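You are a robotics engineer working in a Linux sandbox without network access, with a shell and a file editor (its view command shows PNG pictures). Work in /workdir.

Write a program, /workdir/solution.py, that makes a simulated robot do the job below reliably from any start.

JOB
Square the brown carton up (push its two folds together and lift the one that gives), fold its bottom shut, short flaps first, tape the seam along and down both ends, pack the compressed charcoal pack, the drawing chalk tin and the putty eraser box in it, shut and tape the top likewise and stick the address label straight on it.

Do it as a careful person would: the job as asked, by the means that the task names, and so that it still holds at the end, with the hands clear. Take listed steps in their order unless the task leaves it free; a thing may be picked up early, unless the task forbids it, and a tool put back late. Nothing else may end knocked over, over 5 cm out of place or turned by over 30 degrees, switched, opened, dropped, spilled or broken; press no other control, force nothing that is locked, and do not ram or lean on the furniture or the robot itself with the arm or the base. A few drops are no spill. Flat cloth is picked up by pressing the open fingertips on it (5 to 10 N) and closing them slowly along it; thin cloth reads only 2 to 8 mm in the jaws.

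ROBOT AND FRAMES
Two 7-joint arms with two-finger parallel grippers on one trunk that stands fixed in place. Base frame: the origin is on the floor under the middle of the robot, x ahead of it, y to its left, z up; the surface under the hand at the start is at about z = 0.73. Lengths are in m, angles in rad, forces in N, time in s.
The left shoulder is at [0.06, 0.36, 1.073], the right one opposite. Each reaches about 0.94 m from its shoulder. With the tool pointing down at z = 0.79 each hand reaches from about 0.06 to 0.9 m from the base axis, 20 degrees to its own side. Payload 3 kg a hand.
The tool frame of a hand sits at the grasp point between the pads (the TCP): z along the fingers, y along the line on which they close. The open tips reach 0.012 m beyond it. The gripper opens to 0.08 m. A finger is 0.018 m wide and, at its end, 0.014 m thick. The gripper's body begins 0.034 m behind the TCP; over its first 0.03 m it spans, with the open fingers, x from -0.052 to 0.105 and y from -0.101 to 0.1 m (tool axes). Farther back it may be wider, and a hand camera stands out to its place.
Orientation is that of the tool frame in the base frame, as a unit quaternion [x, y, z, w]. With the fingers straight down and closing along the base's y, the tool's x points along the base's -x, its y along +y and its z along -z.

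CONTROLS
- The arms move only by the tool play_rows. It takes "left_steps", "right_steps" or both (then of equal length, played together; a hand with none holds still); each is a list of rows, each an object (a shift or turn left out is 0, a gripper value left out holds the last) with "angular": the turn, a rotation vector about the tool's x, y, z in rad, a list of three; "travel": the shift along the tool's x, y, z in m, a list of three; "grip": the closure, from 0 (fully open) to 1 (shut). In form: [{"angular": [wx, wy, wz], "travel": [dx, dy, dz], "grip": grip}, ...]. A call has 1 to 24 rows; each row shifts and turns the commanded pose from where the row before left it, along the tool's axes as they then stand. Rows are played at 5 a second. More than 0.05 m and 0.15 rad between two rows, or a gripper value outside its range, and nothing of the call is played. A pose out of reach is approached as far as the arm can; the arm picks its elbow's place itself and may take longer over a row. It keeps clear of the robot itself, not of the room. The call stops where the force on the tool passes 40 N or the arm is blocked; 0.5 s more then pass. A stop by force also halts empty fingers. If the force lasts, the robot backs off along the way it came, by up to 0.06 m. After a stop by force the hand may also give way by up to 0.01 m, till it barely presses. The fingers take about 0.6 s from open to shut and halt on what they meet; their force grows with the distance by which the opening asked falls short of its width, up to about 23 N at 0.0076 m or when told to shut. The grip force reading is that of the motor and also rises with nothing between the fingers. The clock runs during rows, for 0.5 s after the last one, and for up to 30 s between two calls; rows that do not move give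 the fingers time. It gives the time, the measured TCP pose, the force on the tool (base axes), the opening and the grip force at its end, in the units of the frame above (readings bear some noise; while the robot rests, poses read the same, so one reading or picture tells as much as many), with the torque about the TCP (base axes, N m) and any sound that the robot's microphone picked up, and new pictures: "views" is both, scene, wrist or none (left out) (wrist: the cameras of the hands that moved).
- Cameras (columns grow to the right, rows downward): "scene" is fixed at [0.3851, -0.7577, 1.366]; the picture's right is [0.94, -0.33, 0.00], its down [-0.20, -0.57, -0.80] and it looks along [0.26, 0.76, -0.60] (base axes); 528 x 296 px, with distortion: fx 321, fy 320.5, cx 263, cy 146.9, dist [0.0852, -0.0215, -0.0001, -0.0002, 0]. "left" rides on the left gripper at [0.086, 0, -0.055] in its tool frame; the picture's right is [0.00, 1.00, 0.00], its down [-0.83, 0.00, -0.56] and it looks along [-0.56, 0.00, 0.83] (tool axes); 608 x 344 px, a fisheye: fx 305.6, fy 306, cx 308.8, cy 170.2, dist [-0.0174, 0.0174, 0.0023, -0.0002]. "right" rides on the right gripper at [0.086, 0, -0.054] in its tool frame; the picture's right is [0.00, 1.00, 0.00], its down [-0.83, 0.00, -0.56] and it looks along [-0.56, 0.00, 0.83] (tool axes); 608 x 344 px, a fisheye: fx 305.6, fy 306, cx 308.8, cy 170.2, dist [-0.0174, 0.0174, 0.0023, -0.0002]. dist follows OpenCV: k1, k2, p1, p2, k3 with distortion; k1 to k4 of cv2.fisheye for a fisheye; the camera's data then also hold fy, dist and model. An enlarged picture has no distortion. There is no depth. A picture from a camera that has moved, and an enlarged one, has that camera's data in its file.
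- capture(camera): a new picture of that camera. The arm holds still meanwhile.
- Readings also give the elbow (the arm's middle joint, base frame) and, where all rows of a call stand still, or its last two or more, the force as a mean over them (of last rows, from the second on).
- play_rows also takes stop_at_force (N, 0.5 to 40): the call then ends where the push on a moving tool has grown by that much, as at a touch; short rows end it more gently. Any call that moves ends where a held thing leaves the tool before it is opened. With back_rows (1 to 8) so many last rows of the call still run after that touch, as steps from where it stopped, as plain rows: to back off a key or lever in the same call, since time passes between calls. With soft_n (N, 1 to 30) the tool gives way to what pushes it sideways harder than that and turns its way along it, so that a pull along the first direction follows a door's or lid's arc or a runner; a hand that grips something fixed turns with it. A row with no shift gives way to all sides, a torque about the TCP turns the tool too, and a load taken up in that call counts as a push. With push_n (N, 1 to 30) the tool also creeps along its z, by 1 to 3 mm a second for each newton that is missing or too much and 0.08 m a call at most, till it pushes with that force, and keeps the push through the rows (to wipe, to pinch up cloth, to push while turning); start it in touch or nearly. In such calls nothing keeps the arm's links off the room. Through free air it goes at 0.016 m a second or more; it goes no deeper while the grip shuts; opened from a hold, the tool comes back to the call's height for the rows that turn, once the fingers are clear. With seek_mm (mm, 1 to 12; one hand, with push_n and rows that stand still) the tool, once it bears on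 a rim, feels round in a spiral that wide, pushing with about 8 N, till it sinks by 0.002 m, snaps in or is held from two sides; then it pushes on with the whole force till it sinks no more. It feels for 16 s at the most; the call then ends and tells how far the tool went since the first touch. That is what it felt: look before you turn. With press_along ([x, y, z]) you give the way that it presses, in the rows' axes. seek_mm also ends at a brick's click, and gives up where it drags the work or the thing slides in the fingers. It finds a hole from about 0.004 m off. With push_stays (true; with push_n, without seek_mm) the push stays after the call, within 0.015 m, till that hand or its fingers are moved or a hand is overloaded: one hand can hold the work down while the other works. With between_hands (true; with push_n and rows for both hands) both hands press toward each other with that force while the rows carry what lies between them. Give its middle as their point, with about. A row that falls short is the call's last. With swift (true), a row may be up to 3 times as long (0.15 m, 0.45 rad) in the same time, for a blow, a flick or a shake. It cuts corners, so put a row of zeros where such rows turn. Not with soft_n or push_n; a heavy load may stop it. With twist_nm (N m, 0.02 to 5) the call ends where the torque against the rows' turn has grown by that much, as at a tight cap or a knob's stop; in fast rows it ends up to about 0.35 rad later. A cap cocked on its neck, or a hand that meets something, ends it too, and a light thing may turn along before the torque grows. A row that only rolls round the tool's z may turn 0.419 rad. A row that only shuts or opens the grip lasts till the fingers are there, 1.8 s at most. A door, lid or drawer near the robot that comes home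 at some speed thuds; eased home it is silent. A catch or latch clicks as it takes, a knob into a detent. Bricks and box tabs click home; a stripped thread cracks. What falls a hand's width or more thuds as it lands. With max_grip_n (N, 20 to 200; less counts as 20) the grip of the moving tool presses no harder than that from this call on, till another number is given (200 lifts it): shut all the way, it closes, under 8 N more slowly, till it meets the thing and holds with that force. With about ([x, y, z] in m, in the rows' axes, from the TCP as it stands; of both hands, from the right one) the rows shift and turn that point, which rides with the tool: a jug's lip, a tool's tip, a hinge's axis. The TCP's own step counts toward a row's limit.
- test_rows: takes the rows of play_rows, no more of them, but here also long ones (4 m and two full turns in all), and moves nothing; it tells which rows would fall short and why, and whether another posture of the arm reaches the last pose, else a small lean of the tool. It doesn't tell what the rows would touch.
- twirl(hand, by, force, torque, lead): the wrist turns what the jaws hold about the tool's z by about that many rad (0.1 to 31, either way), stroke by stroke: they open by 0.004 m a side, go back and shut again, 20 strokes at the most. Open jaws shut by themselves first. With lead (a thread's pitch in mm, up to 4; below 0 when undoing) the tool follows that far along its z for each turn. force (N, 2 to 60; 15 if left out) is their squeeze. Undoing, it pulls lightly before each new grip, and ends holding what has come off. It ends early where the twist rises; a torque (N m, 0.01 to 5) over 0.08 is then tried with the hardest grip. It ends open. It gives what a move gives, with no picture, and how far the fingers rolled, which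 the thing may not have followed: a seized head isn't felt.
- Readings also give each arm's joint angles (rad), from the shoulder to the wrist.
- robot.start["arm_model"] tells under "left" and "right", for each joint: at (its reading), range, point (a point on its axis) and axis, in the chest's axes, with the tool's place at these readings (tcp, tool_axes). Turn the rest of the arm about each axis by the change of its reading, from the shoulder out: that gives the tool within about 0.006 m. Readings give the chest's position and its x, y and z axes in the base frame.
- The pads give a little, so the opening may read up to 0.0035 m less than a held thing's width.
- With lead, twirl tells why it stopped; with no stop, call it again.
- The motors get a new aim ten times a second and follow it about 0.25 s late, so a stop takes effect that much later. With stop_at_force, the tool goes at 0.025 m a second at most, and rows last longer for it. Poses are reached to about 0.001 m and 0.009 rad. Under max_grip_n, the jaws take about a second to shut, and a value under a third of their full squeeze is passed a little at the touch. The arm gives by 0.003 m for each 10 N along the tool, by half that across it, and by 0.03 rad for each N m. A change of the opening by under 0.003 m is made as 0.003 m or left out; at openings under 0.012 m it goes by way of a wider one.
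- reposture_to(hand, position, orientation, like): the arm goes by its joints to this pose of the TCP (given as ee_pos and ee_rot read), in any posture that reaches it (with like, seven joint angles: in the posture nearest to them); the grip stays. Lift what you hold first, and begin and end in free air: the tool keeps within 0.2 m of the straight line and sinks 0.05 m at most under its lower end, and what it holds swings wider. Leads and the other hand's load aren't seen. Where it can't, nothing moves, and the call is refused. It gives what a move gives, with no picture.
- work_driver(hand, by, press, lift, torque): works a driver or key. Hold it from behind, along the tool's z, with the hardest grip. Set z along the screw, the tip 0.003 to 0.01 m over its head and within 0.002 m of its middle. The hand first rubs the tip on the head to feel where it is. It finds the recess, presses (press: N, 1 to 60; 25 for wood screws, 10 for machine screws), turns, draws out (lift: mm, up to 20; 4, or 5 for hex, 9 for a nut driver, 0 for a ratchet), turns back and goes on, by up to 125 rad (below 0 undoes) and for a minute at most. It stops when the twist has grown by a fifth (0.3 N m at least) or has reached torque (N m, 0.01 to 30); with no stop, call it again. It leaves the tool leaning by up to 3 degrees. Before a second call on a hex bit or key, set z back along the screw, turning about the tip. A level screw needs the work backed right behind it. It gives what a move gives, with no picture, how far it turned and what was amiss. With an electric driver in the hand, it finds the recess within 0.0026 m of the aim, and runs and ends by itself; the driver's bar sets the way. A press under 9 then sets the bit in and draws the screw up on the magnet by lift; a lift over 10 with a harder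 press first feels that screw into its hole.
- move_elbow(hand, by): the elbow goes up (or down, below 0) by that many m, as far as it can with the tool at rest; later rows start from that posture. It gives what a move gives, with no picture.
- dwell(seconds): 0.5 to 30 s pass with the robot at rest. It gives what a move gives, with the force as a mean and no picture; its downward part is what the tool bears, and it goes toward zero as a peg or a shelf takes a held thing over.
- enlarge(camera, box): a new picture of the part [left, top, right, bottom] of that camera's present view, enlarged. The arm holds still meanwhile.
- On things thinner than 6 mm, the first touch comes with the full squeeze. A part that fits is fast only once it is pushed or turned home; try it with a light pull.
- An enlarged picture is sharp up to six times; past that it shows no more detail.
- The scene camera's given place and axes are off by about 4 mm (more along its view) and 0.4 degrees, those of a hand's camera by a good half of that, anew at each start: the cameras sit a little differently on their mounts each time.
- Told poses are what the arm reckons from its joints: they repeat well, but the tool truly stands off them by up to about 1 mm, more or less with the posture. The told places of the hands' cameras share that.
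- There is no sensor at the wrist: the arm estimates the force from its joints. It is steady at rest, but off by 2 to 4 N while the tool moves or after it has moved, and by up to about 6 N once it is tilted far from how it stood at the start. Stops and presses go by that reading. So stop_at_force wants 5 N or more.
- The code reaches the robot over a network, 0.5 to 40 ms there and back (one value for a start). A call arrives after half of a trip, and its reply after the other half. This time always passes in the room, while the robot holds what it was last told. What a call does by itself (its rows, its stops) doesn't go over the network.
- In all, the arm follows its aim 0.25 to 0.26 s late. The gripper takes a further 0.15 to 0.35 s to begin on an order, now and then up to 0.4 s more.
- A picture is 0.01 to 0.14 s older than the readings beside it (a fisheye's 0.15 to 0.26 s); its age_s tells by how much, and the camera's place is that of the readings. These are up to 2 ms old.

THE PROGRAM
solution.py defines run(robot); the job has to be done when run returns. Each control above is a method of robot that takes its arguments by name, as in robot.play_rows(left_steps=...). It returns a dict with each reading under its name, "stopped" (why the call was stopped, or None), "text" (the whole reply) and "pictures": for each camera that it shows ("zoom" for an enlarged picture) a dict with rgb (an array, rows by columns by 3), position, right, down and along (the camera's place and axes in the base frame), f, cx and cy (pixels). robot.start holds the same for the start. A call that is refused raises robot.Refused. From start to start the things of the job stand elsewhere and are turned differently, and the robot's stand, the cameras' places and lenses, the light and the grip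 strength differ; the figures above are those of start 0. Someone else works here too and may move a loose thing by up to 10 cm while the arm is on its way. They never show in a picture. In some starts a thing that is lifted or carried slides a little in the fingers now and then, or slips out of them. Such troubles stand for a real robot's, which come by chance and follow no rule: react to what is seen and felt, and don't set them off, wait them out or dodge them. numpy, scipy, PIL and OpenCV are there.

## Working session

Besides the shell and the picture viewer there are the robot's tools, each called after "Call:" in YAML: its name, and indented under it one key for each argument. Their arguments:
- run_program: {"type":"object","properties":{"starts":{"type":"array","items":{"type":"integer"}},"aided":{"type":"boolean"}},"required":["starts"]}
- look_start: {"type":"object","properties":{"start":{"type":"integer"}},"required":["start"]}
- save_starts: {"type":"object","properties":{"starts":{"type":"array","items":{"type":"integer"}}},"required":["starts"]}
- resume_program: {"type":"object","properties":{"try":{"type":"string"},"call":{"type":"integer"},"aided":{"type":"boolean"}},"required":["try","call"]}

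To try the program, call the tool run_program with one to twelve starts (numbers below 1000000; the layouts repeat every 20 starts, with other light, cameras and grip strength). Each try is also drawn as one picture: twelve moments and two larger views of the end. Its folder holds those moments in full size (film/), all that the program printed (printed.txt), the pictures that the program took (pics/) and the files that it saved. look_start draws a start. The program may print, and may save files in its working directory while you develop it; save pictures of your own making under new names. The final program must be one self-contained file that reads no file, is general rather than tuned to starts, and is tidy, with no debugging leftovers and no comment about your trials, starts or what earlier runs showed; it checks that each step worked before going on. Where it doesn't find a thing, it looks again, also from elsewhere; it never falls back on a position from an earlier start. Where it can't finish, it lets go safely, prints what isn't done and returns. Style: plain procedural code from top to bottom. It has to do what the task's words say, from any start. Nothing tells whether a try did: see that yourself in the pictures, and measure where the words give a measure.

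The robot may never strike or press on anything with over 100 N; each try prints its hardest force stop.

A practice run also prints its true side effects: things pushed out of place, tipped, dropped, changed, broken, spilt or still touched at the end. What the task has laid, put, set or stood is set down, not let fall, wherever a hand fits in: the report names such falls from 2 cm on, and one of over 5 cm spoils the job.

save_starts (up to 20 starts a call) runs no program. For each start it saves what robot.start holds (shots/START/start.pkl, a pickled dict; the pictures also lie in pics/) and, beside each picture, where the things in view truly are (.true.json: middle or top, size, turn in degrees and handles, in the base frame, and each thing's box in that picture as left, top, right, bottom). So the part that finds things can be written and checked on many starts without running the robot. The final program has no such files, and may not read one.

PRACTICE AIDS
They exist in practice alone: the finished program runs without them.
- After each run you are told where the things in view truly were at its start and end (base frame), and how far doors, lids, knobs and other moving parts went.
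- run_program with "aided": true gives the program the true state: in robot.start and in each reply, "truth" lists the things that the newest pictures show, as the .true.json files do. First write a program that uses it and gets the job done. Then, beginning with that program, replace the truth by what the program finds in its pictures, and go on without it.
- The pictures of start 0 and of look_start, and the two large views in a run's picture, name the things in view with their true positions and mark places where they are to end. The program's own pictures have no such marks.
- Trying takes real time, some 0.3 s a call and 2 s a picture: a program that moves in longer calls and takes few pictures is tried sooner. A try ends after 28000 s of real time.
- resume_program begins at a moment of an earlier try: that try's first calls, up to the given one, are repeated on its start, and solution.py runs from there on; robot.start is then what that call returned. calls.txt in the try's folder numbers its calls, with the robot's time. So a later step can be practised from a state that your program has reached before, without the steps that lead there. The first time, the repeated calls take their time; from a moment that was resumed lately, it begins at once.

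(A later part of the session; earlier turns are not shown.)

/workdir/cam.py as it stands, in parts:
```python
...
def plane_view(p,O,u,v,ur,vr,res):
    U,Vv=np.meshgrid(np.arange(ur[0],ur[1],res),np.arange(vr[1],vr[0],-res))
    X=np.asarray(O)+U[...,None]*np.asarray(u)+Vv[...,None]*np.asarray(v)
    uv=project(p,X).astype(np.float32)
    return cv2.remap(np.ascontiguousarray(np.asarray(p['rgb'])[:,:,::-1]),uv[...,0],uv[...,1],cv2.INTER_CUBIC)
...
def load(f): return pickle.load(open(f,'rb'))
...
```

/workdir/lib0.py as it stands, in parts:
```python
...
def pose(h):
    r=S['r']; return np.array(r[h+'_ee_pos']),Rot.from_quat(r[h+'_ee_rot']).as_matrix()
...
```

```bash
cd /workdir; ls; cat lib0.py; cat e1.py; cat runs/015_start14/printed.txt | tail -30
```

```text
cam.py
e1.py
lib0.py
pics
runs
shots
solution.py
start0
tile.py
v
import numpy as np, cv2, time, pickle
from scipy.spatial.transform import Rotation as Rot
np.set_printoptions(suppress=True,linewidth=160)
class Halt(Exception): pass
def run(robot):
    begin(robot)
    try: job()
    except Halt: shot('halt'); state('halt')
def Rz(a): return Rot.from_euler('z',a).as_matrix()
def Ry(a): return Rot.from_euler('y',a).as_matrix()
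def Rx(a): return Rot.from_euler('x',a).as_matrix()
def RV(axis,a): return Rot.from_rotvec(np.array(axis,float)/np.linalg.norm(axis)*a).as_matrix()
def V(*a): return np.array(a,float)
def unit(v): return np.array(v,float)/np.linalg.norm(v)
DOWN=np.diag([-1.,1.,-1.]); UP=V(0,0,1)
D=np.pi/180
TZ=0.73
S={'cmd':{},'n':0}
L,R_='left','right'
def tool(z,x):
    z=unit(z); x=unit(np.array(x,float)-z*np.dot(x,z)); return np.column_stack([x,np.cross(z,x),z])
def note(r):
    S['r']={**S.get('r',{}),**r}
    if r.get('truth'):
        tr=r['truth']; tr=tr['things'] if isinstance(tr,dict) else tr
        S['fresh']={t['name']:t for t in tr}
        S.setdefault('T',{}).update(S['fresh'])
    return r
def begin(robot):
    S['robot']=robot; note(robot.start)
    for h in (L,R_): S['cmd'][h]=pose(h)
def pose(h):
    r=S['r']; return np.array(r[h+'_ee_pos']),Rot.from_quat(r[h+'_ee_rot']).as_matrix()
def force(h): return np.array(S['r'][h+'_contact_force'])
def ang(R0,R1): return Rot.from_matrix(R0.T@R1).magnitude()
def between(a,b,t):
    return a[0]+(b[0]-a[0])*t, a[1]@Rot.from_rotvec(Rot.from_matrix(a[1].T@b[1]).as_rotvec()*t).as_matrix()
def play(paths,grip=None,v=0.045,w=0.14,quiet=False,**kw):
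    """paths: hand -> equal-length lists of (p,R) key poses"""
    hands=list(paths); n=len(paths[hands[0]])
    cur={h:S['cmd'][h] for h in hands}; seq={h:[] for h in hands}
    for k in range(n):
        m=max(max(np.linalg.norm(paths[h][k][0]-cur[h][0])/v,ang(cur[h][1],paths[h][k][1])/w) for h in hands)
        m=max(1,int(np.ceil(m-1e-6)))
        for h in hands:
            seq[h]+=[between(cur[h],paths[h][k],(i+1)/m) for i in range(m)]; cur[h]=paths[h][k]
    N=len(seq[hands[0]])
    for i in range(0,N,24):
        args={}
        for h in hands:
            p0,R0=S['cmd'][h]; rows=[]
            for p,R in seq[h][i:i+24]:
                row={'travel':(R0.T@(p-p0)).tolist(),'angular':Rot.from_matrix(R0.T@R).as_rotvec().tolist()}
                if grip and h in grip: row['grip']=float(grip[h])
                rows.append(row); p0,R0=p,R
            args[h+'_steps']=rows; S['cmd'][h]=(p0,R0)
        r=note(S['robot'].play_rows(**args,**kw)); S['n']+=1
        if r['stopped']:
            print('STOPPED',r['stopped'])
            for h in hands: S['cmd'][h]=pose(h)
            if 'stop_at_force' not in kw: raise Halt()
            break
    if not quiet:
        for h in hands:
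            q,Q=pose(h); print(f"#{S['n']}",h[0],q.round(4),'err',((q-cur[h][0])*1000).round(1),round(ang(Q,cur[h][1]),3),'F',r[h+'_contact_force'],'op',r[h+'_opening'])
    return r
def move(h,p,R=None,grip=None,**kw):
    return play({h:[(np.array(p,float),S['cmd'][h][1] if R is None else R)]},None if grip is None else {h:grip},**kw)
def shift(h,d,**kw): return move(h,S['cmd'][h][0]+np.array(d,float),**kw)
def setgrip(h,g,**kw): return move(h,S['cmd'][h][0],grip=g,**kw)
def dwell(t):
    r=note(S['robot'].dwell(seconds=t)); S['n']+=1; return r
def save(name,pic):
    cv2.imwrite(name+'.png',np.asarray(pic['rgb'])[:,:,::-1]); pickle.dump(pic,open(name+'.pkl','wb'))
CAMP=np.array([0.086,0,-0.055]); CAMA=np.array([-0.5631,0,0.8264])
def look_pose(target,dist,az,el):
    R=Rz(az)@Ry((el-55.73*D))@DOWN
    c=np.array(target)-dist*(R@CAMA)
    return c-R@CAMP,R
def shot(name,cam='scene',box=None):
    rb=S['robot']; S['n']+=1
    if box is None: r=note(rb.capture(camera=cam)); p=r['pictures'][cam]
    else: r=note(rb.enlarge(camera=cam,box=[int(b) for b in box])); p=r['pictures']['zoom']
    save(name,p); return p
def sshot(name,c,half=0.22):
    p=S.get('scene') or S['robot'].start['pictures'].get('scene')
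    if p is None: p=shot('scene')
    S['scene']=p
    d=np.array(c)-p['position']; z=d@p['along']; u=p['cx']+p['f']*(d@p['right'])/z; v=p['cy']+p['f']*(d@p['down'])/z; r=p['f']*half/z
    return shot(name,'scene',(max(0,u-r),max(0,v-r),min(527,u+r),min(295,v+r)))
def state(tag=''):
    T=S.get('fresh',{}); c=T.get('brown carton')
    s=' '.join(''.join(w[0] for w in k.split()[2:])+'=%.0f'%t['now'] for k,t in sorted(T.items()) if 'now' in t)
    print('  ST',tag,'t=%.0f'%S['r']['time'],s,(c['centre'],c['yaw'],c['tilt']) if c else '')
ROLLER=V(0.142,-0.047,0.032)
def gun_hand(roller,u,beta,grasp):
    """tool pose that puts the roller's middle at roller, handle leaning beta toward u"""
    x=-UP*np.cos(beta)-u*np.sin(beta); y=-u*np.cos(beta)+UP*np.sin(beta); G=np.column_stack([x,y,np.cross(x,y)])
    return roller+G@(grasp[0]-ROLLER), G@grasp[1]
def gun_truth(h=R_):
    g=S['fresh'].get('red tape gun')
    if g:
        p,R=pose(h); print('  gun in hand',(R.T@(V(*g['centre'])-p)*1000).round(0),(R.T@(V(*g['handles'][0])-p)*1000).round(0),g['centre'],g['yaw'],g['tilt'])
def fm(h): print('   F',S['r'][h+'_contact_force'],'M',S['r'][h+'_moment'],'op',S['r'][h+'_opening'],S['r'][h+'_grasp_force'],'q',S['r'][h+'_joint angles'])
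def carton():
    c=S['T']['brown carton']; a=c['yaw']*D; ex=V(np.cos(a),np.sin(a),0)
    return V(*c['centre'][:2],TZ),ex,np.cross(UP,ex)
def theta():
    T=S['fresh']
    for k in ('left','right','back'):
        if f'brown carton {k} wall' in T:
            t=T[f'brown carton {k} wall']['now']; return (180-t if k=='back' else t)*D

GRASP=(V(-0.042,-0.0125,0.028),DOWN)
def gun_frame():
    g=S['T']['red tape gun']; GR=Rz(g['yaw']*D)
    return V(*g['centre'][:2],TZ)+GR@V(0,-0.0047,0),GR
def take_gun(G0,GR):
    p=G0+GR@GRASP[0]; R=GR@GRASP[1]
    play({R_:[(p+0.15*UP,R),(p+0.03*UP,R),(p+0.01*UP,R),(p,R)]},{R_:0.3},quiet=True); setgrip(R_,1,quiet=True); shift(R_,0.1*UP,v=0.025,quiet=True)
def lay_gun(G0,GR):
    p=G0+GR@GRASP[0]; R=GR@GRASP[1]
    play({R_:[(p+0.1*UP,R),(p+0.02*UP,R),(p+0.008*UP,R),(p+0.003*UP,R),(p,R)]},quiet=True); setgrip(R_,0.3,quiet=True); shift(R_,0.15*UP,quiet=True)
def corner_hand(O,ex,th,down=0.0,push=0.0,gap=0.04,lean=25*D):
    """right hand pose with the rising fold between its two pads"""
    w=np.cos(th)*ex+np.sin(th)*UP; out=np.sin(th)*ex-np.cos(th)*UP
    C=O+0.11*ex+0.0035*UP+0.16*w
    z=-UP*np.cos(lean)-ex*np.sin(lean); y=ex*np.cos(lean)-UP*np.sin(lean)
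    R=np.column_stack([np.cross(y,z),y,z])
    low=gap*np.sin(lean)-0.0035
    if th<lean+40*D:
        edge=C+0.003*ex-0.006*UP-0.006*np.tan(lean)*ex
        f=min(1,max(0,(th-20*D)/(45*D)))
        edge=edge-f*(low-0.006)*(UP+np.tan(lean)*ex)
    else:
        edge=C+0.0035*out; edge=edge-w*((edge[2]-(C[2]-low))/np.sin(th))
    return edge-y*gap/2-0.012*z-down*UP-push*ex,R
def open_tube(top=125):
    O,ex,ez=carton()
    A=O-0.11*ex
    RL=tool(-UP,-ex); pl=A-0.022*ex+0.0135*UP
    pr,RR=corner_hand(O,ex,2*D); pr=pr+0.012*ex; pr[2]=TZ+0.0015+0.012*np.cos(25*D)+0.034*np.sin(25*D)
    play({L:[(pl+0.15*UP,RL),(pl+0.02*UP,RL)],R_:[(pr+0.15*UP,RR),(pr+0.02*UP,RR)]},{L:0.4,R_:0.5},quiet=True)
    play({L:[(pl,RL)],R_:[(pr,RR)]},v=0.01)
    play({L:[(pl+0.015*ex,RL)],R_:[(pr-0.016*ex,RR)]},v=0.005)
    shift(R_,0.018*UP,v=0.005); state()
    play({h:[(S['cmd'][h][0]+s*0.010*ex,S['cmd'][h][1])] for h,s in ((L,1),(R_,-1))},v=0.005); state()
    play({R_:[corner_hand(O,ex,t*D,push=q) for t,q in ((14,0.010),(20,0.004),(30,0.001))],L:[(pl+0.022*ex,RL),(pl+0.016*ex,RL),(pl+0.012*ex,RL)]},v=0.01); state()
    play({R_:[corner_hand(O,ex,t*D) for t in (40,50)]},v=0.02); state()
    def lp(t): return (A+min(-0.010,0.058/np.tan(t*D)-0.0035/np.sin(t*D)-0.053)*ex+0.0135*UP,RL)
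    ts=(55,60,70,80,90)
    play({R_:[corner_hand(O,ex,t*D) for t in ts],L:[lp(t) for t in ts]},v=0.02); state()
    move(R_,*corner_hand(O,ex,90*D,0.005)); state()
    play({L:[(S['cmd'][L][0]+d,RL) for d in (-0.02*ex,-0.02*ex+0.1*UP,-0.06*ex+0.28*UP)]},quiet=True); state()
    def pen(t): return np.interp(t,(90,100,115),(0.005,0.004,0.0))
    for t in range(100,top+1,10): move(R_,*corner_hand(O,ex,t*D,pen(t)),v=0.01); state()
    for t in range(top-10,79,-10): move(R_,*corner_hand(O,ex,t*D,-0.002),v=0.01,quiet=True); state()
    shift(R_,0.03*UP+0.02*ex,v=0.01); state()
def job():
    G0,GR=V(0.674,-0.496,TZ)+Rz(10*D)@V(0,-0.0047,0),Rz(10*D)
    take_gun(G0,GR); lay_gun(G0+V(-0.02,-0.17,0),GR)
    open_tube(130); shot('s'); state()
STOPPED stopped in row 2 (left hand): the force on the tool passed its limit at 40 N (the readings are from after the stop); the commanded pose is now the measured one
  ST halt t=19 bbf=0 btf=0 bw=178 fbf=0 ftf=0 lbf=0 ltf=0 lw=2 ([0.643, -0.105, 0.732], -90.0, 0)
```

```bash
cd /workdir; cat cam.py tile.py; ls runs/015_start14 runs/015_start14/*; cat shots/14/*scene*.true.json 2>/dev/null || ls shots/14 shots/14/*
```

```text
import numpy as np, cv2, pickle
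def project(p,X):
    X=np.asarray(X,float); d=X-np.asarray(p['position'])
    x,y,z=d@np.asarray(p['right']),d@np.asarray(p['down']),d@np.asarray(p['along'])
    k=p.get('dist'); m=p.get('model')
    if m=='fisheye':
        r=np.hypot(x,y)+1e-12; t=np.arctan2(r,z); t2=t*t
        s=t*(1+t2*(k[0]+t2*(k[1]+t2*(k[2]+t2*k[3]))))/r; a,b=x*s,y*s
    else:
        a,b=x/z,y/z
        if k is not None:
            r2=a*a+b*b; s=1+r2*(k[0]+r2*(k[1]+r2*k[4])); a,b=a*s+2*k[2]*a*b+k[3]*(r2+2*a*a),b*s+k[2]*(r2+2*b*b)+2*k[3]*a*b
    return np.stack([p['cx']+p['f']*a,p['cy']+p.get('fy',p['f'])*b],-1)
def rays(p,uv):
    uv=np.asarray(uv,float); a=(uv[...,0]-p['cx'])/p['f']; b=(uv[...,1]-p['cy'])/p.get('fy',p['f']); k=p.get('dist')
    if p.get('model')=='fisheye':
        r=np.hypot(a,b)+1e-12; t=r.copy()
        for _ in range(8): t2=t*t; t=r/(1+t2*(k[0]+t2*(k[1]+t2*(k[2]+t2*k[3]))))
        x,y,z=a/r*np.sin(t),b/r*np.sin(t),np.cos(t)
    else:
        x,y=a,b
        if k is not None:
            for _ in range(10): r2=x*x+y*y; s=1+r2*(k[0]+r2*(k[1]+r2*k[4])); x,y=a/s,b/s
        z=np.ones_like(x)
    d=x[...,None]*np.asarray(p['right'])+y[...,None]*np.asarray(p['down'])+z[...,None]*np.asarray(p['along'])
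    return d/np.linalg.norm(d,axis=-1,keepdims=True)
def plane_view(p,O,u,v,ur,vr,res):
    U,Vv=np.meshgrid(np.arange(ur[0],ur[1],res),np.arange(vr[1],vr[0],-res))
    X=np.asarray(O)+U[...,None]*np.asarray(u)+Vv[...,None]*np.asarray(v)
    uv=project(p,X).astype(np.float32)
    return cv2.remap(np.ascontiguousarray(np.asarray(p['rgb'])[:,:,::-1]),uv[...,0],uv[...,1],cv2.INTER_CUBIC)
def grid(im,ur,vr,res,step=0.02):
    im=im.copy()
    for a in np.arange(np.ceil(ur[0]/step)*step,ur[1],step):
        x=int(round((a-ur[0])/res)); im[::4,min(x,im.shape[1]-1)]=(255,255,0); cv2.putText(im,'%d'%round(a*1000),(x+2,12),0,0.4,(0,255,255),1)
    for a in np.arange(np.ceil(vr[0]/step)*step,vr[1],step):
        y=int(round((vr[1]-a)/res)); im[min(y,im.shape[0]-1),::4]=(255,255,0); cv2.putText(im,'%d'%round(a*1000),(2,y-2),0,0.4,(0,255,255),1)
    return im
def load(f): return pickle.load(open(f,'rb'))
def tri(obs):
    A=np.zeros((3,3)); b=np.zeros(3)
    for p,uv in obs:
        d=rays(p,np.array(uv,float)); M=np.eye(3)-np.outer(d,d); A+=M; b+=M@np.asarray(p['position'])
    return np.linalg.solve(A,b)
import sys,cv2,numpy as np,os
# tile.py out cols cellw files...
out,cols,w=sys.argv[1],int(sys.argv[2]),int(sys.argv[3])
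ims=[]
for f in sys.argv[4:]:
    im=cv2.imread(f)
    if im is None: continue
    im=cv2.resize(im,(w,int(im.shape[0]*w/im.shape[1])),interpolation=cv2.INTER_AREA if w<im.shape[1] else cv2.INTER_CUBIC)
    cv2.putText(im,os.path.basename(f)[:-4],(3,14),0,0.45,(0,255,255),1); ims.append(im)
rows=[]
for i in range(0,len(ims),cols):
    r=ims[i:i+cols]; h=max(x.shape[0] for x in r)
    row=np.zeros((h,w*cols,3),np.uint8)
    for j,x in enumerate(r): row[:x.shape[0],j*w:(j+1)*w]=x
    rows.append(row)
cv2.imwrite(out,np.vstack(rows))
runs/015_start14/calls.txt
runs/015_start14/film.png
runs/015_start14/halt.pkl
runs/015_start14/halt.png
runs/015_start14/printed.txt
runs/015_start14/solution.py

runs/015_start14:
calls.txt
film
film.png
halt.pkl
halt.png
pics
printed.txt
solution.py

runs/015_start14/film:
00_0s.png
01_0s.png
02_6s.png
03_6s.png
04_6s.png
05_17s.png
06_17s.png
07_19s.png
08_19s.png
09_19s.png
10_19s.png
11_19s.png

runs/015_start14/pics:
000_left.json
000_left.png
000_right.json
000_right.png
000_scene.json
000_scene.png
012_scene.json
012_scene.png
shots/14/start.pkl

shots/14:
pics
start.pkl

shots/14/pics:
000_left.json
000_left.png
000_left.true.json
000_right.json
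000_right.png
000_right.true.json
000_scene.json
000_scene.png
000_scene.true.json
```

View /workdir/runs/015_start14/film.png

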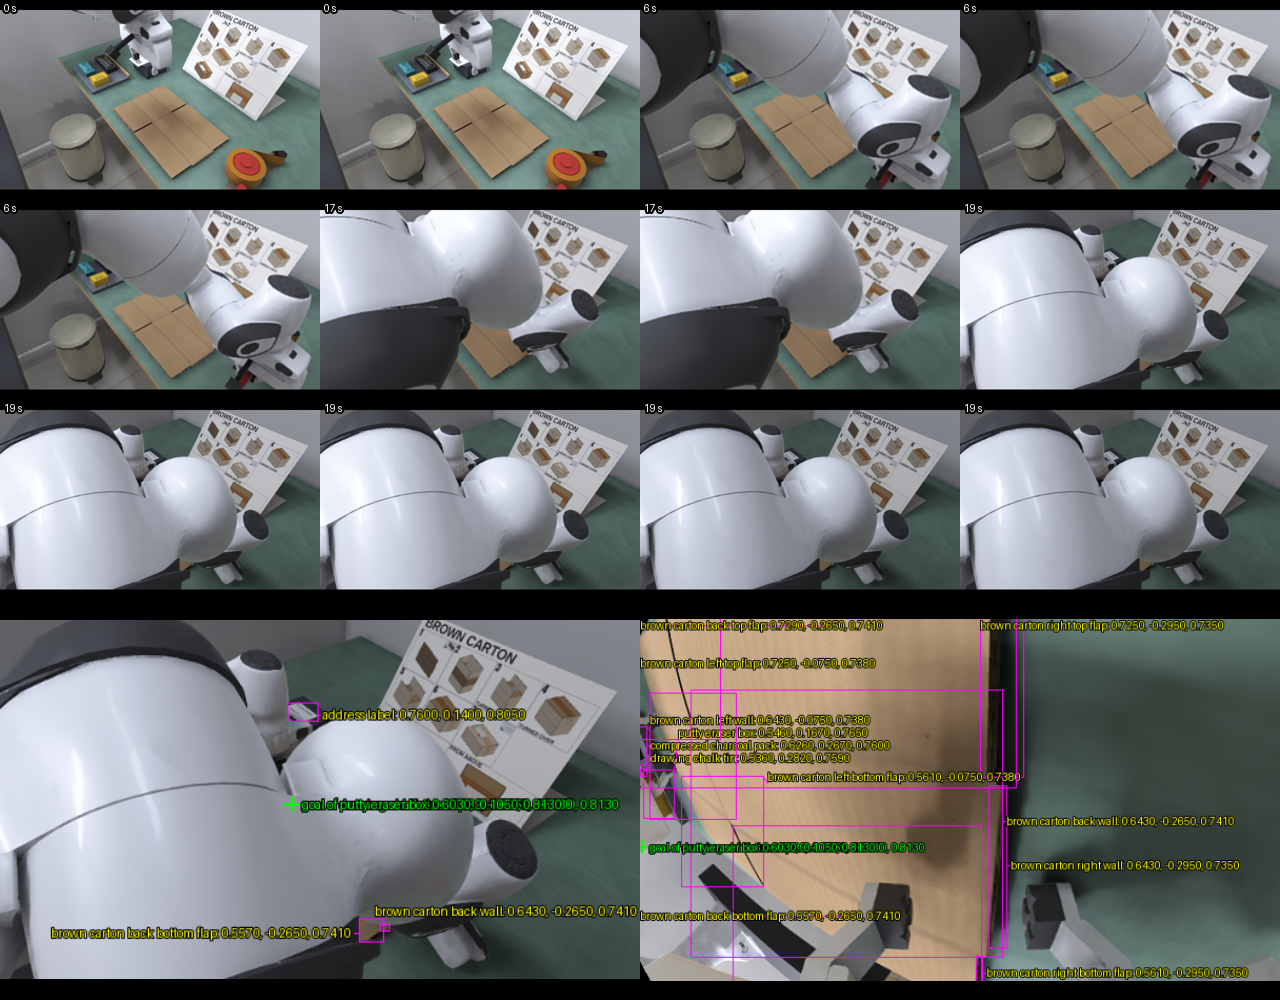

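```bash
cd /workdir; python3 -c "
import json
t=json.load(open('shots/14/pics/000_scene.true.json'))
t=t['things'] if isinstance(t,dict) else t
for x in t: print(x)
"; cat runs/015_start14/calls.txt
```

```text
{'name': 'brown carton', 'centre': [0.643, -0.105, 0.732], 'size': [0.22, 0.091, 0.004], 'yaw': -90.0, 'tilt': 0, 'foot_top_z': [0.73, 0.733]}
{'name': 'compressed charcoal pack', 'centre': [0.626, 0.267, 0.76], 'size': [0.13, 0.05, 0.024], 'yaw': -90.0, 'tilt': 0, 'foot_top_z': [0.748, 0.772], 'box': [156, 73, 194, 106]}
{'name': 'brown carton inside', 'top': [0.603, -0.105, 0.813], 'size': [0.208, 0.148], 'yaw': -90.0}
{'name': 'drawing chalk tin', 'centre': [0.536, 0.282, 0.759], 'size': [0.095, 0.046, 0.022], 'yaw': -90.0, 'tilt': 0, 'foot_top_z': [0.748, 0.77], 'box': [128, 84, 158, 111]}
{'name': 'putty eraser box', 'centre': [0.546, 0.167, 0.765], 'size': [0.066, 0.044, 0.034], 'yaw': 0.0, 'tilt': 0, 'foot_top_z': [0.748, 0.782], 'box': [148, 101, 180, 128]}
{'name': 'address label', 'centre': [0.76, 0.14, 0.805], 'size': [0.076, 0.114, 0.0], 'yaw': -90.0, 'tilt': 0, 'foot_top_z': [0.804, 0.806], 'box': [213, 73, 246, 94]}
{'name': 'order board', 'centre': [0.581, 0.237, 0.746], 'size': [0.22, 0.18, 0.032], 'yaw': -90.0, 'tilt': 0, 'foot_top_z': [0.73, 0.762], 'box': [119, 71, 215, 140]}
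{'name': 'brown carton front bottom flap', 'centre': [0.557, -0.105, 0.732], 'handles': [[0.524, -0.069, 0.732]], 'moves': 'turns', 'axis': [0.0, 1.0, 0.0], 'pivot': [0.597, -0.105, 0.732], 'now': 0.0, 'shut_open': [90.0, 0.0], 'box': [186, 163, 249, 224]}
{'name': 'brown carton left bottom flap', 'centre': [0.561, -0.075, 0.738], 'handles': [[0.528, -0.101, 0.739]], 'moves': 'turns', 'axis': [0.0, -1.0, 0.03], 'pivot': [0.601, -0.075, 0.738], 'now': 0.0, 'shut_open': [90.0, 0.0], 'box': [187, 149, 251, 201]}
{'name': 'brown carton left wall', 'centre': [0.643, -0.075, 0.738], 'moves': 'turns', 'axis': [-1.0, 0.0, 0.0], 'pivot': [0.643, -0.155, 0.739], 'now': 2.0, 'shut_open': [90.0, 0.0], 'box': [215, 135, 282, 185]}
{'name': 'brown carton back bottom flap', 'centre': [0.557, -0.265, 0.741], 'handles': [[0.524, -0.301, 0.741]], 'moves': 'turns', 'axis': [0.0, -1.0, 0.0], 'pivot': [0.597, -0.265, 0.741], 'now': 0.0, 'shut_open': [90.0, 0.0], 'box': [221, 186, 316, 279]}
{'name': 'brown carton back wall', 'centre': [0.643, -0.265, 0.741], 'moves': 'turns', 'axis': [-1.0, 0.0, 0.0], 'pivot': [0.643, -0.375, 0.739], 'now': 178.0, 'shut_open': [90.0, 0.0], 'box': [251, 168, 352, 257]}
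{'name': 'brown carton right bottom flap', 'centre': [0.561, -0.295, 0.735], 'handles': [[0.528, -0.269, 0.734]], 'moves': 'turns', 'axis': [0.0, 1.0, -0.03], 'pivot': [0.601, -0.295, 0.735], 'now': -0.0, 'shut_open': [90.0, 0.0], 'box': [284, 255, 317, 279]}
{'name': 'brown carton right wall', 'centre': [0.643, -0.295, 0.735], 'moves': 'turns', 'axis': [-1.0, 0.0, 0.0], 'pivot': [0.643, -0.215, 0.733], 'now': 2.0, 'shut_open': [90.0, 0.0], 'box': [319, 234, 350, 257]}
{'name': 'brown carton left top flap', 'centre': [0.725, -0.075, 0.738], 'handles': [[0.758, -0.075, 0.738]], 'moves': 'turns', 'axis': [0.0, 1.0, -0.03], 'pivot': [0.685, -0.075, 0.738], 'now': 0.0, 'shut_open': [90.0, 0.0], 'box': [244, 124, 307, 169]}
{'name': 'brown carton front top flap', 'centre': [0.729, -0.105, 0.732], 'handles': [[0.762, -0.105, 0.732]], 'moves': 'turns', 'axis': [0.0, -1.0, 0.0], 'pivot': [0.689, -0.105, 0.732], 'now': 0.0, 'shut_open': [90.0, 0.0], 'box': [271, 125, 307, 169]}
1 3.4 s play_rows
2 5.0 s play_rows
3 6.3 s play_rows
4 8.7 s play_rows
5 9.8 s play_rows
6 11.2 s play_rows
7 16.6 s play_rows
8 18.1 s play_rows
9 19.4 s play_rows
10 19.4 s capture
```

```bash
cd /workdir; python3 -c "
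import json,glob,numpy as np
for s in range(20):
    T={}
    for f in glob.glob(f'shots/{s}/pics/*.true.json'):
        t=json.load(open(f)); t=t['things'] if isinstance(t,dict) else t
        for x in t: T[x['name']]=x
    def f(n):
        x=T.get(n)
        return '(%.2f %5.2f %4.0f)'%(x['centre'][0],x['centre'][1],x['yaw']) if x else '      none      '
    print('%2d'%s,'C',f('brown carton'),'B',f('order board'),'L',f('address label'),'G',f('red tape gun'),[k for k in T if not k.startswith('brown') and k not in('order board','address label','red tape gun','compressed charcoal pack','drawing chalk tin','putty eraser box')])
"; grep -n "pl\b\|pl=" runs/008_start14/solution.py | head; ls runs
```

```text
 0 C (0.59 -0.13  -59) B (0.57  0.15  -89) L (0.72  0.11 -103) G       none       ['label feeder']
 1 C (0.59 -0.05  -89) B (0.55  0.23  -99) L (0.74  0.13  -60) G (0.61 -0.41    8) []
 2 C (0.70 -0.08  -92) B (0.65  0.16   88) L (0.82  0.12  -85) G       none       []
 3 C (0.54 -0.17  -82) B (0.51  0.11  -88) L (0.66  0.12 -104) G       none       ['label feeder']
 4 C (0.54 -0.07  -95) B       none       L (0.69  0.22  -95) G       none       []
 5 C (0.68 -0.13 -107) B (0.61  0.16   92) L (0.78  0.11 -120) G       none       ['label feeder']
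 6 C (0.56 -0.22  -10) B (0.55  0.11   84) L (0.72  0.11  -96) G       none       ['label feeder']
 7 C (0.54 -0.15  -90) B (0.51  0.10  -90) L (0.66  0.09  -90) G       none       ['label feeder']
 8 C (0.64 -0.15  -90) B (0.61  0.09  -95) L (0.78  0.03 -104) G       none       []
 9 C (0.59 -0.06  -90) B       none       L (0.73  0.22  -63) G       none       []
10 C (0.59 -0.13  -82) B (0.55  0.11  -89) L (0.73  0.12  -81) G       none       ['label feeder']
11 C (0.59 -0.15  -90) B (0.54  0.11  -89) L (0.70  0.03  -86) G (0.66 -0.53   23) ['label feeder']
12 C (0.54 -0.16  -90) B (0.51  0.10  -88) L (0.66  0.07  -87) G       none       ['label feeder']
13 C (0.54 -0.11  -78) B (0.50  0.15  -83) L (0.68  0.14  -97) G       none       []
14 C (0.64 -0.10  -90) B (0.58  0.24  -90) L (0.76  0.14  -90) G       none       []
15 C (0.64 -0.18  -75) B (0.60  0.11  -79) L (0.77  0.08  -80) G (0.68 -0.52    4) ['label feeder']
16 C (0.64 -0.19  -70) B (0.60  0.10  -87) L (0.77  0.11 -105) G       none       ['label feeder']
17 C (0.54 -0.10  -90) B       none       L (0.66  0.14  -90) G       none       []
18 C (0.63 -0.11  -91) B (0.54  0.21  -92) L (0.73  0.14  -98) G       none       ['label feeder']
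19 C (0.65 -0.05  -98) B (0.60  0.21  -93) L (0.76  0.18  -85) G       none       ['label feeder']
100:    pl=A-0.02*ex+0.0135*UP; pr=C+0.02*ex+0.0135*UP
101:    play({L:[(pl+0.15*UP,RL),(pl+0.02*UP,RL)],R_:[(pr+0.15*UP,RR),(pr+0.02*UP,RR)]},{L:0.4,R_:0.4},quiet=True)
102:    play({L:[(pl,RL)],R_:[(pr,RR)]},v=0.01,quiet=True)
103:    play({L:[(pl+0.014*ex,RL)],R_:[(pr-0.014*ex,RR)]},v=0.005,quiet=True)
107:    play({R_:[(arc(12,0.012),RR),(arc(20,0.005),RR),(arc(30,0.0),RR)],L:[(pl+0.022*ex,RL),(pl+0.016*ex,RL),(pl+0.011*ex,RL)]},v=0.01); state()
002_start0
003_start0
004_start11
005_start14
006_start14
007_start14
008_start14
009_start14
010_start14
011_start14
012_start14
013_start14
014_start14
015_start14
```

```bash
cd /workdir; mkdir -p v; python3 - <<'E'
import cv2,numpy as np,cam
ims=[]
for s in range(20):
    st=cam.load(f'shots/{s}/start.pkl'); p=st['pictures']['scene']
    im=cam.plane_view(p,(0,0,0.73),(0,-1,0),(1,0,0),(-0.45,0.65),(0.33,1.0),0.0035)
    def px(x,y): return int((-y+0.45)/0.0035),int((1.0-x)/0.0035)
    for x in (0.4,0.6,0.8): cv2.line(im,px(x,0.45),px(x,-0.65),(0,255,255),1)
    for y in (0.2,0,-0.2,-0.4): cv2.line(im,px(0.33,y),px(1.0,y),(0,255,255) if y else (0,0,255),1)
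    cv2.putText(im,str(s),(3,15),0,0.6,(255,255,255),2)
    ims.append(im)
cv2.imwrite('v/top.png',np.vstack([np.hstack(ims[i:i+4]) for i in range(0,20,4)]))
E
```

```text
(no output)
```

View /workdir/v/top.png

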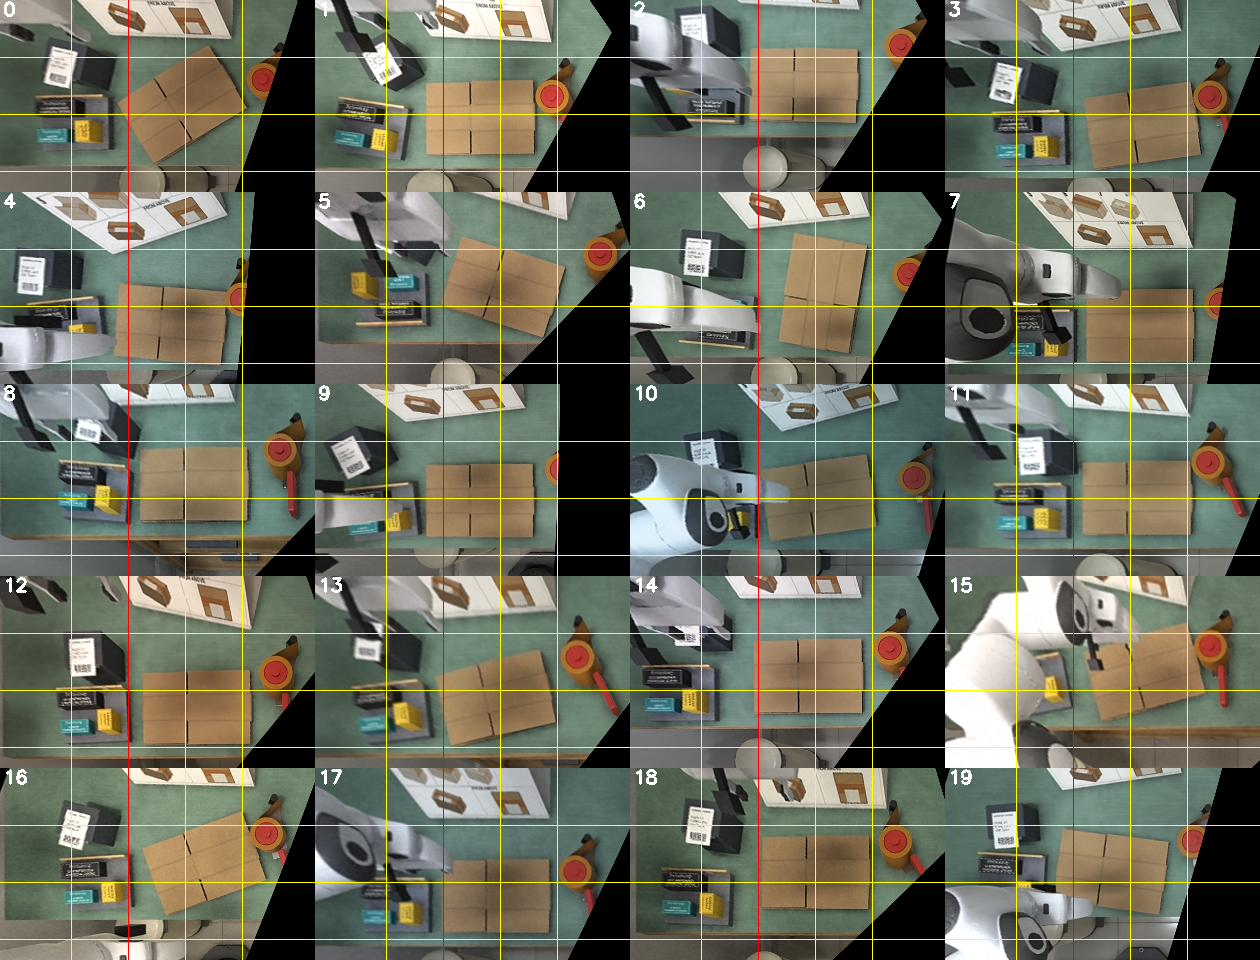

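```bash
cd /workdir; sed -n 92,125p runs/008_start14/solution.py; cat runs/008_start14/printed.txt; cat runs/015_start14/printed.txt
```

```text
    T=S.get('fresh',{}); c=T.get('brown carton')
    s=' '.join(''.join(w[0] for w in k.split()[2:])+'=%.0f'%t['now'] for k,t in sorted(T.items()) if 'now' in t)
    print('  ST',tag,'t=%.0f'%S['r']['time'],s,(c['centre'],c['yaw'],c['tilt']) if c else '')
def job():
    c=S['T']['brown carton']; O=V(*c['centre'][:2],TZ); a=c['yaw']*D
    ex=V(np.cos(a),np.sin(a),0); ez=np.cross(UP,ex)
    A=O-0.11*ex; B=O+0.11*ex; C=O+0.27*ex
    RL=tool(-UP,-ex); RR=tool(-UP,ex)
    pl=A-0.02*ex+0.0135*UP; pr=C+0.02*ex+0.0135*UP
    play({L:[(pl+0.15*UP,RL),(pl+0.02*UP,RL)],R_:[(pr+0.15*UP,RR),(pr+0.02*UP,RR)]},{L:0.4,R_:0.4},quiet=True)
    play({L:[(pl,RL)],R_:[(pr,RR)]},v=0.01,quiet=True)
    play({L:[(pl+0.014*ex,RL)],R_:[(pr-0.014*ex,RR)]},v=0.005,quiet=True)
    shift(R_,0.018*UP,v=0.005,quiet=True)
    play({h:[(S['cmd'][h][0]+s*0.010*ex,S['cmd'][h][1])] for h,s in ((L,1),(R_,-1))},v=0.005,quiet=True); state()
    def arc(t,sq): return B+0.16*(np.cos(t*D)*ex+np.sin(t*D)*UP)+(0.009-sq)*ex+0.006*UP
    play({R_:[(arc(12,0.012),RR),(arc(20,0.005),RR),(arc(30,0.0),RR)],L:[(pl+0.022*ex,RL),(pl+0.016*ex,RL),(pl+0.011*ex,RL)]},v=0.01); state()
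    play({R_:[(arc(t,0.0),RR) for t in (40,50)]},v=0.02); state()
    def lp(t): return (A+min(-0.009,0.058/np.tan(t*D)-0.055)*ex+0.0135*UP,RL)
    for ts in ((55,60,70),(80,90)):
        play({R_:[(arc(t,0.0),RR) for t in ts],L:[lp(t) for t in ts]},v=0.02); sshot('a%d'%ts[-1],O+0.08*ex,0.3); state()
    move(R_,B+0.009*ex+(0.164-0.034)*UP,v=0.01); state()
    shift(R_,-0.002*UP); state()
    shift(L,-0.02*ex+0.25*UP); state()
    dwell(1); print(force(R_))
    for t in (100,110,120,130):
        Cc=B+0.16*(np.cos(t*D)*ex+np.sin(t*D)*UP)
        Q=RV(ez,-(t-90)*D*(1 if np.cross(ex,UP)@ez<0 else -1)*0.0)@RR
        move(R_,Cc+(0.009+0.046*np.tan((t-90)*D)*0.0)*ex-0.03*UP+(t-90)/40*0.0*UP,Q,v=0.02); state()
        if t==110: break
    sshot('a2',O+0.08*ex,0.3); state()
    shift(R_,0.04*UP+0.03*ex,v=0.01); state()
    shift(R_,0.05*ex,v=0.01); state()
    shift(R_,0.05*ex,v=0.01); state()
    sshot('a3',O+0.08*ex,0.3); state()
  ST  t=8 bbf=0 bw=172 ftf=0 lbf=0 ltf=0 lw=8 rbf=-0 rtf=-0 rw=8 ([0.643, -0.105, 0.732], -90.0, 0)
#6 r [ 0.6423 -0.3643  0.8159] err [-0.7 -1.7 -0.1] 0.005 F [-0.2, -2.8, 0.3] op 0.048
#6 l [0.6433 0.0158 0.7427] err [ 0.3  1.8 -0.8] 0.003 F [0.7, 4.2, 0.6] op 0.048
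  ST  t=10 bbf=0 bw=151 ftf=0 lbf=0 ltf=0 lw=29 rbf=-0 rtf=-0 rw=29 ([0.643, -0.103, 0.732], -90.0, 0)
#7 r [ 0.6431 -0.3292  0.861 ] err [ 0.1 -2.4  2.4] 0.005 F [-0.1, -6.5, 5.3] op 0.048
  ST  t=11 bbf=0 bw=131 fbf=0 ftf=0 lbf=0 ltf=0 lw=49 rbf=-0 rtf=-0 rw=49 ([0.643, -0.103, 0.732], -90.0, 0)
#8 r [ 0.6432 -0.2815  0.8885] err [ 0.2 -2.8  2.1] 0.004 F [-0.6, -5.6, 5.6] op 0.048
#8 l [0.6446 0.0402 0.7463] err [1.6 1.3 2.8] 0.02 F [0.5, 3.4, 6.4] op 0.048
  ST  t=12 bbf=0 btf=0 bw=111 ftf=0 lbf=0 ltf=0 lw=69 rbf=-0 rtf=-0 rw=69 ([0.644, -0.101, 0.732], -90.0, 0)
#10 r [ 0.6423 -0.2256  0.8957] err [-0.7 -1.6 -0.3] 0.0 F [-0.9, -4.5, 1.6] op 0.048
#10 l [0.6435 0.0593 0.745 ] err [ 0.5 -0.7  1.5] 0.015 F [3.8, -1.1, 2.2] op 0.048
  ST  t=14 bbf=0 btf=0 bw=92 lbf=0 ltf=0 lw=88 rbf=-0 rtf=-0 rw=88 ([0.642, -0.107, 0.739], -90.0, 4)
#12 r [ 0.6432 -0.2257  0.8624] err [ 0.2 -1.7  2.4] 0.003 F [1.4, -3.1, 3.4] op 0.048
  ST  t=15 bbf=0 btf=0 bw=87 lbf=0 ltf=0 lw=93 rbf=-0 rtf=0 rw=93 ([0.642, -0.109, 0.732], -90.0, 0)
#13 r [ 0.6433 -0.2253  0.8623] err [ 0.3 -1.3  4.3] 0.003 F [-0.3, -4.4, 7.4] op 0.048
  ST  t=16 bbf=0 btf=0 bw=87 lbf=0 ltf=0 lw=93 rbf=-0 rtf=0 rw=93 ([0.642, -0.109, 0.732], -90.0, 0)
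#14 l [0.6426 0.0801 0.993 ] err [-0.4  0.1 -0.5] 0.003 F [-0.3, 0.0, -0.1] op 0.048
  ST  t=18 bbf=0 btf=0 bw=86 fbf=0 ftf=0 ltf=0 lw=94 rbf=-0 rtf=0 rw=94 ([0.642, -0.108, 0.732], -90.0, 0)
[1.1 1.7 5.9]
#16 r [ 0.6427 -0.1957  0.8587] err [-0.3  0.5  1.1] 0.0 F [-0.3, -0.8, 2.7] op 0.048
  ST  t=20 bbf=0 btf=0 bw=84 fbf=0 ftf=0 ltf=0 lw=96 rbf=-0 rtf=0 rw=96 ([0.642, -0.084, 0.732], -90.0, 0)
#17 r [ 0.6429 -0.1677  0.8517] err [-0.1  1.6  1.3] 0.007 F [-2.9, 1.9, 5.6] op 0.048
  ST  t=21 bbf=0 btf=0 bw=88 fbf=0 ftf=0 ltf=0 lw=92 rbf=-0 rtf=0 rw=92 ([0.641, -0.043, 0.732], -90.0, 0)
  ST  t=21 bbf=0 btf=0 bw=88 fbf=0 ftf=0 ltf=0 lw=92 rbf=-0 rtf=0 rw=92 ([0.641, -0.043, 0.732], -90.0, 0)
#19 r [ 0.6428 -0.1986  0.8907] err [-0.2  0.7  0.3] 0.002 F [-1.0, 0.8, 0.3] op 0.048
  ST  t=23 bbf=0 btf=0 bw=111 ftf=0 lbf=0 ltf=1 lw=69 rbf=-0 rtf=0 rw=69 ([0.637, -0.027, 0.738], -92.0, 3)
#20 r [ 0.6422 -0.2492  0.8905] err [-0.8  0.1  0.1] 0.002 F [-0.7, 2.3, 1.6] op 0.048
  ST  t=24 bbf=0 btf=0 bw=142 lbf=0 ltf=1 lw=38 rbf=-0 rtf=0 rw=38 ([0.637, -0.027, 0.732], -92.0, 0)
#21 r [ 0.6429 -0.2989  0.8909] err [-0.1  0.4  0.5] 0.002 F [-1.7, 2.9, 1.7] op 0.048
  ST  t=26 bbf=0 btf=0 bw=142 lbf=0 ltf=1 lw=38 rbf=-0 rtf=0 rw=38 ([0.637, -0.027, 0.732], -92.0, 0)
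  ST  t=26 bbf=0 btf=0 bw=142 lbf=0 ltf=1 lw=38 rbf=-0 rtf=0 rw=38 ([0.637, -0.027, 0.732], -92.0, 0)
STOPPED stopped in row 2 (left hand): the force on the tool passed its limit at 40 N (the readings are from after the stop); the commanded pose is now the measured one
  ST halt t=19 bbf=0 btf=0 bw=178 fbf=0 ftf=0 lbf=0 ltf=0 lw=2 ([0.643, -0.105, 0.732], -90.0, 0)
```

```bash
cd /workdir; python3 - <<'E'
import cam
p=cam.load('runs/015_start14/halt.pkl'); print(p.keys())
E
python3 tile.py v/a.png 2 640 runs/015_start14/film/06_17s.png runs/015_start14/film/07_19s.png
```

```text
dict_keys(['position', 'right', 'down', 'along', 'f', 'cx', 'cy', 'fy', 'dist', 'model', 'age_s', 'rgb'])
```

```bash
cd /workdir; python3 - <<'E'
s=open('lib0.py').read()
s=s.replace("            print('STOPPED',r['stopped'])\n","            print('STOPPED',r['stopped'])\n            for h in hands: print('   ',h,pose(h)[0],'aim',cur[h][0].round(4),'F',r[h+'_contact_force'],'M',r[h+'_moment'],r[h+'_joint angles'])\n")
open('lib0.py','w').write(s)
E
cat lib0.py e1.py > solution.py
```

```text
(no output)
```

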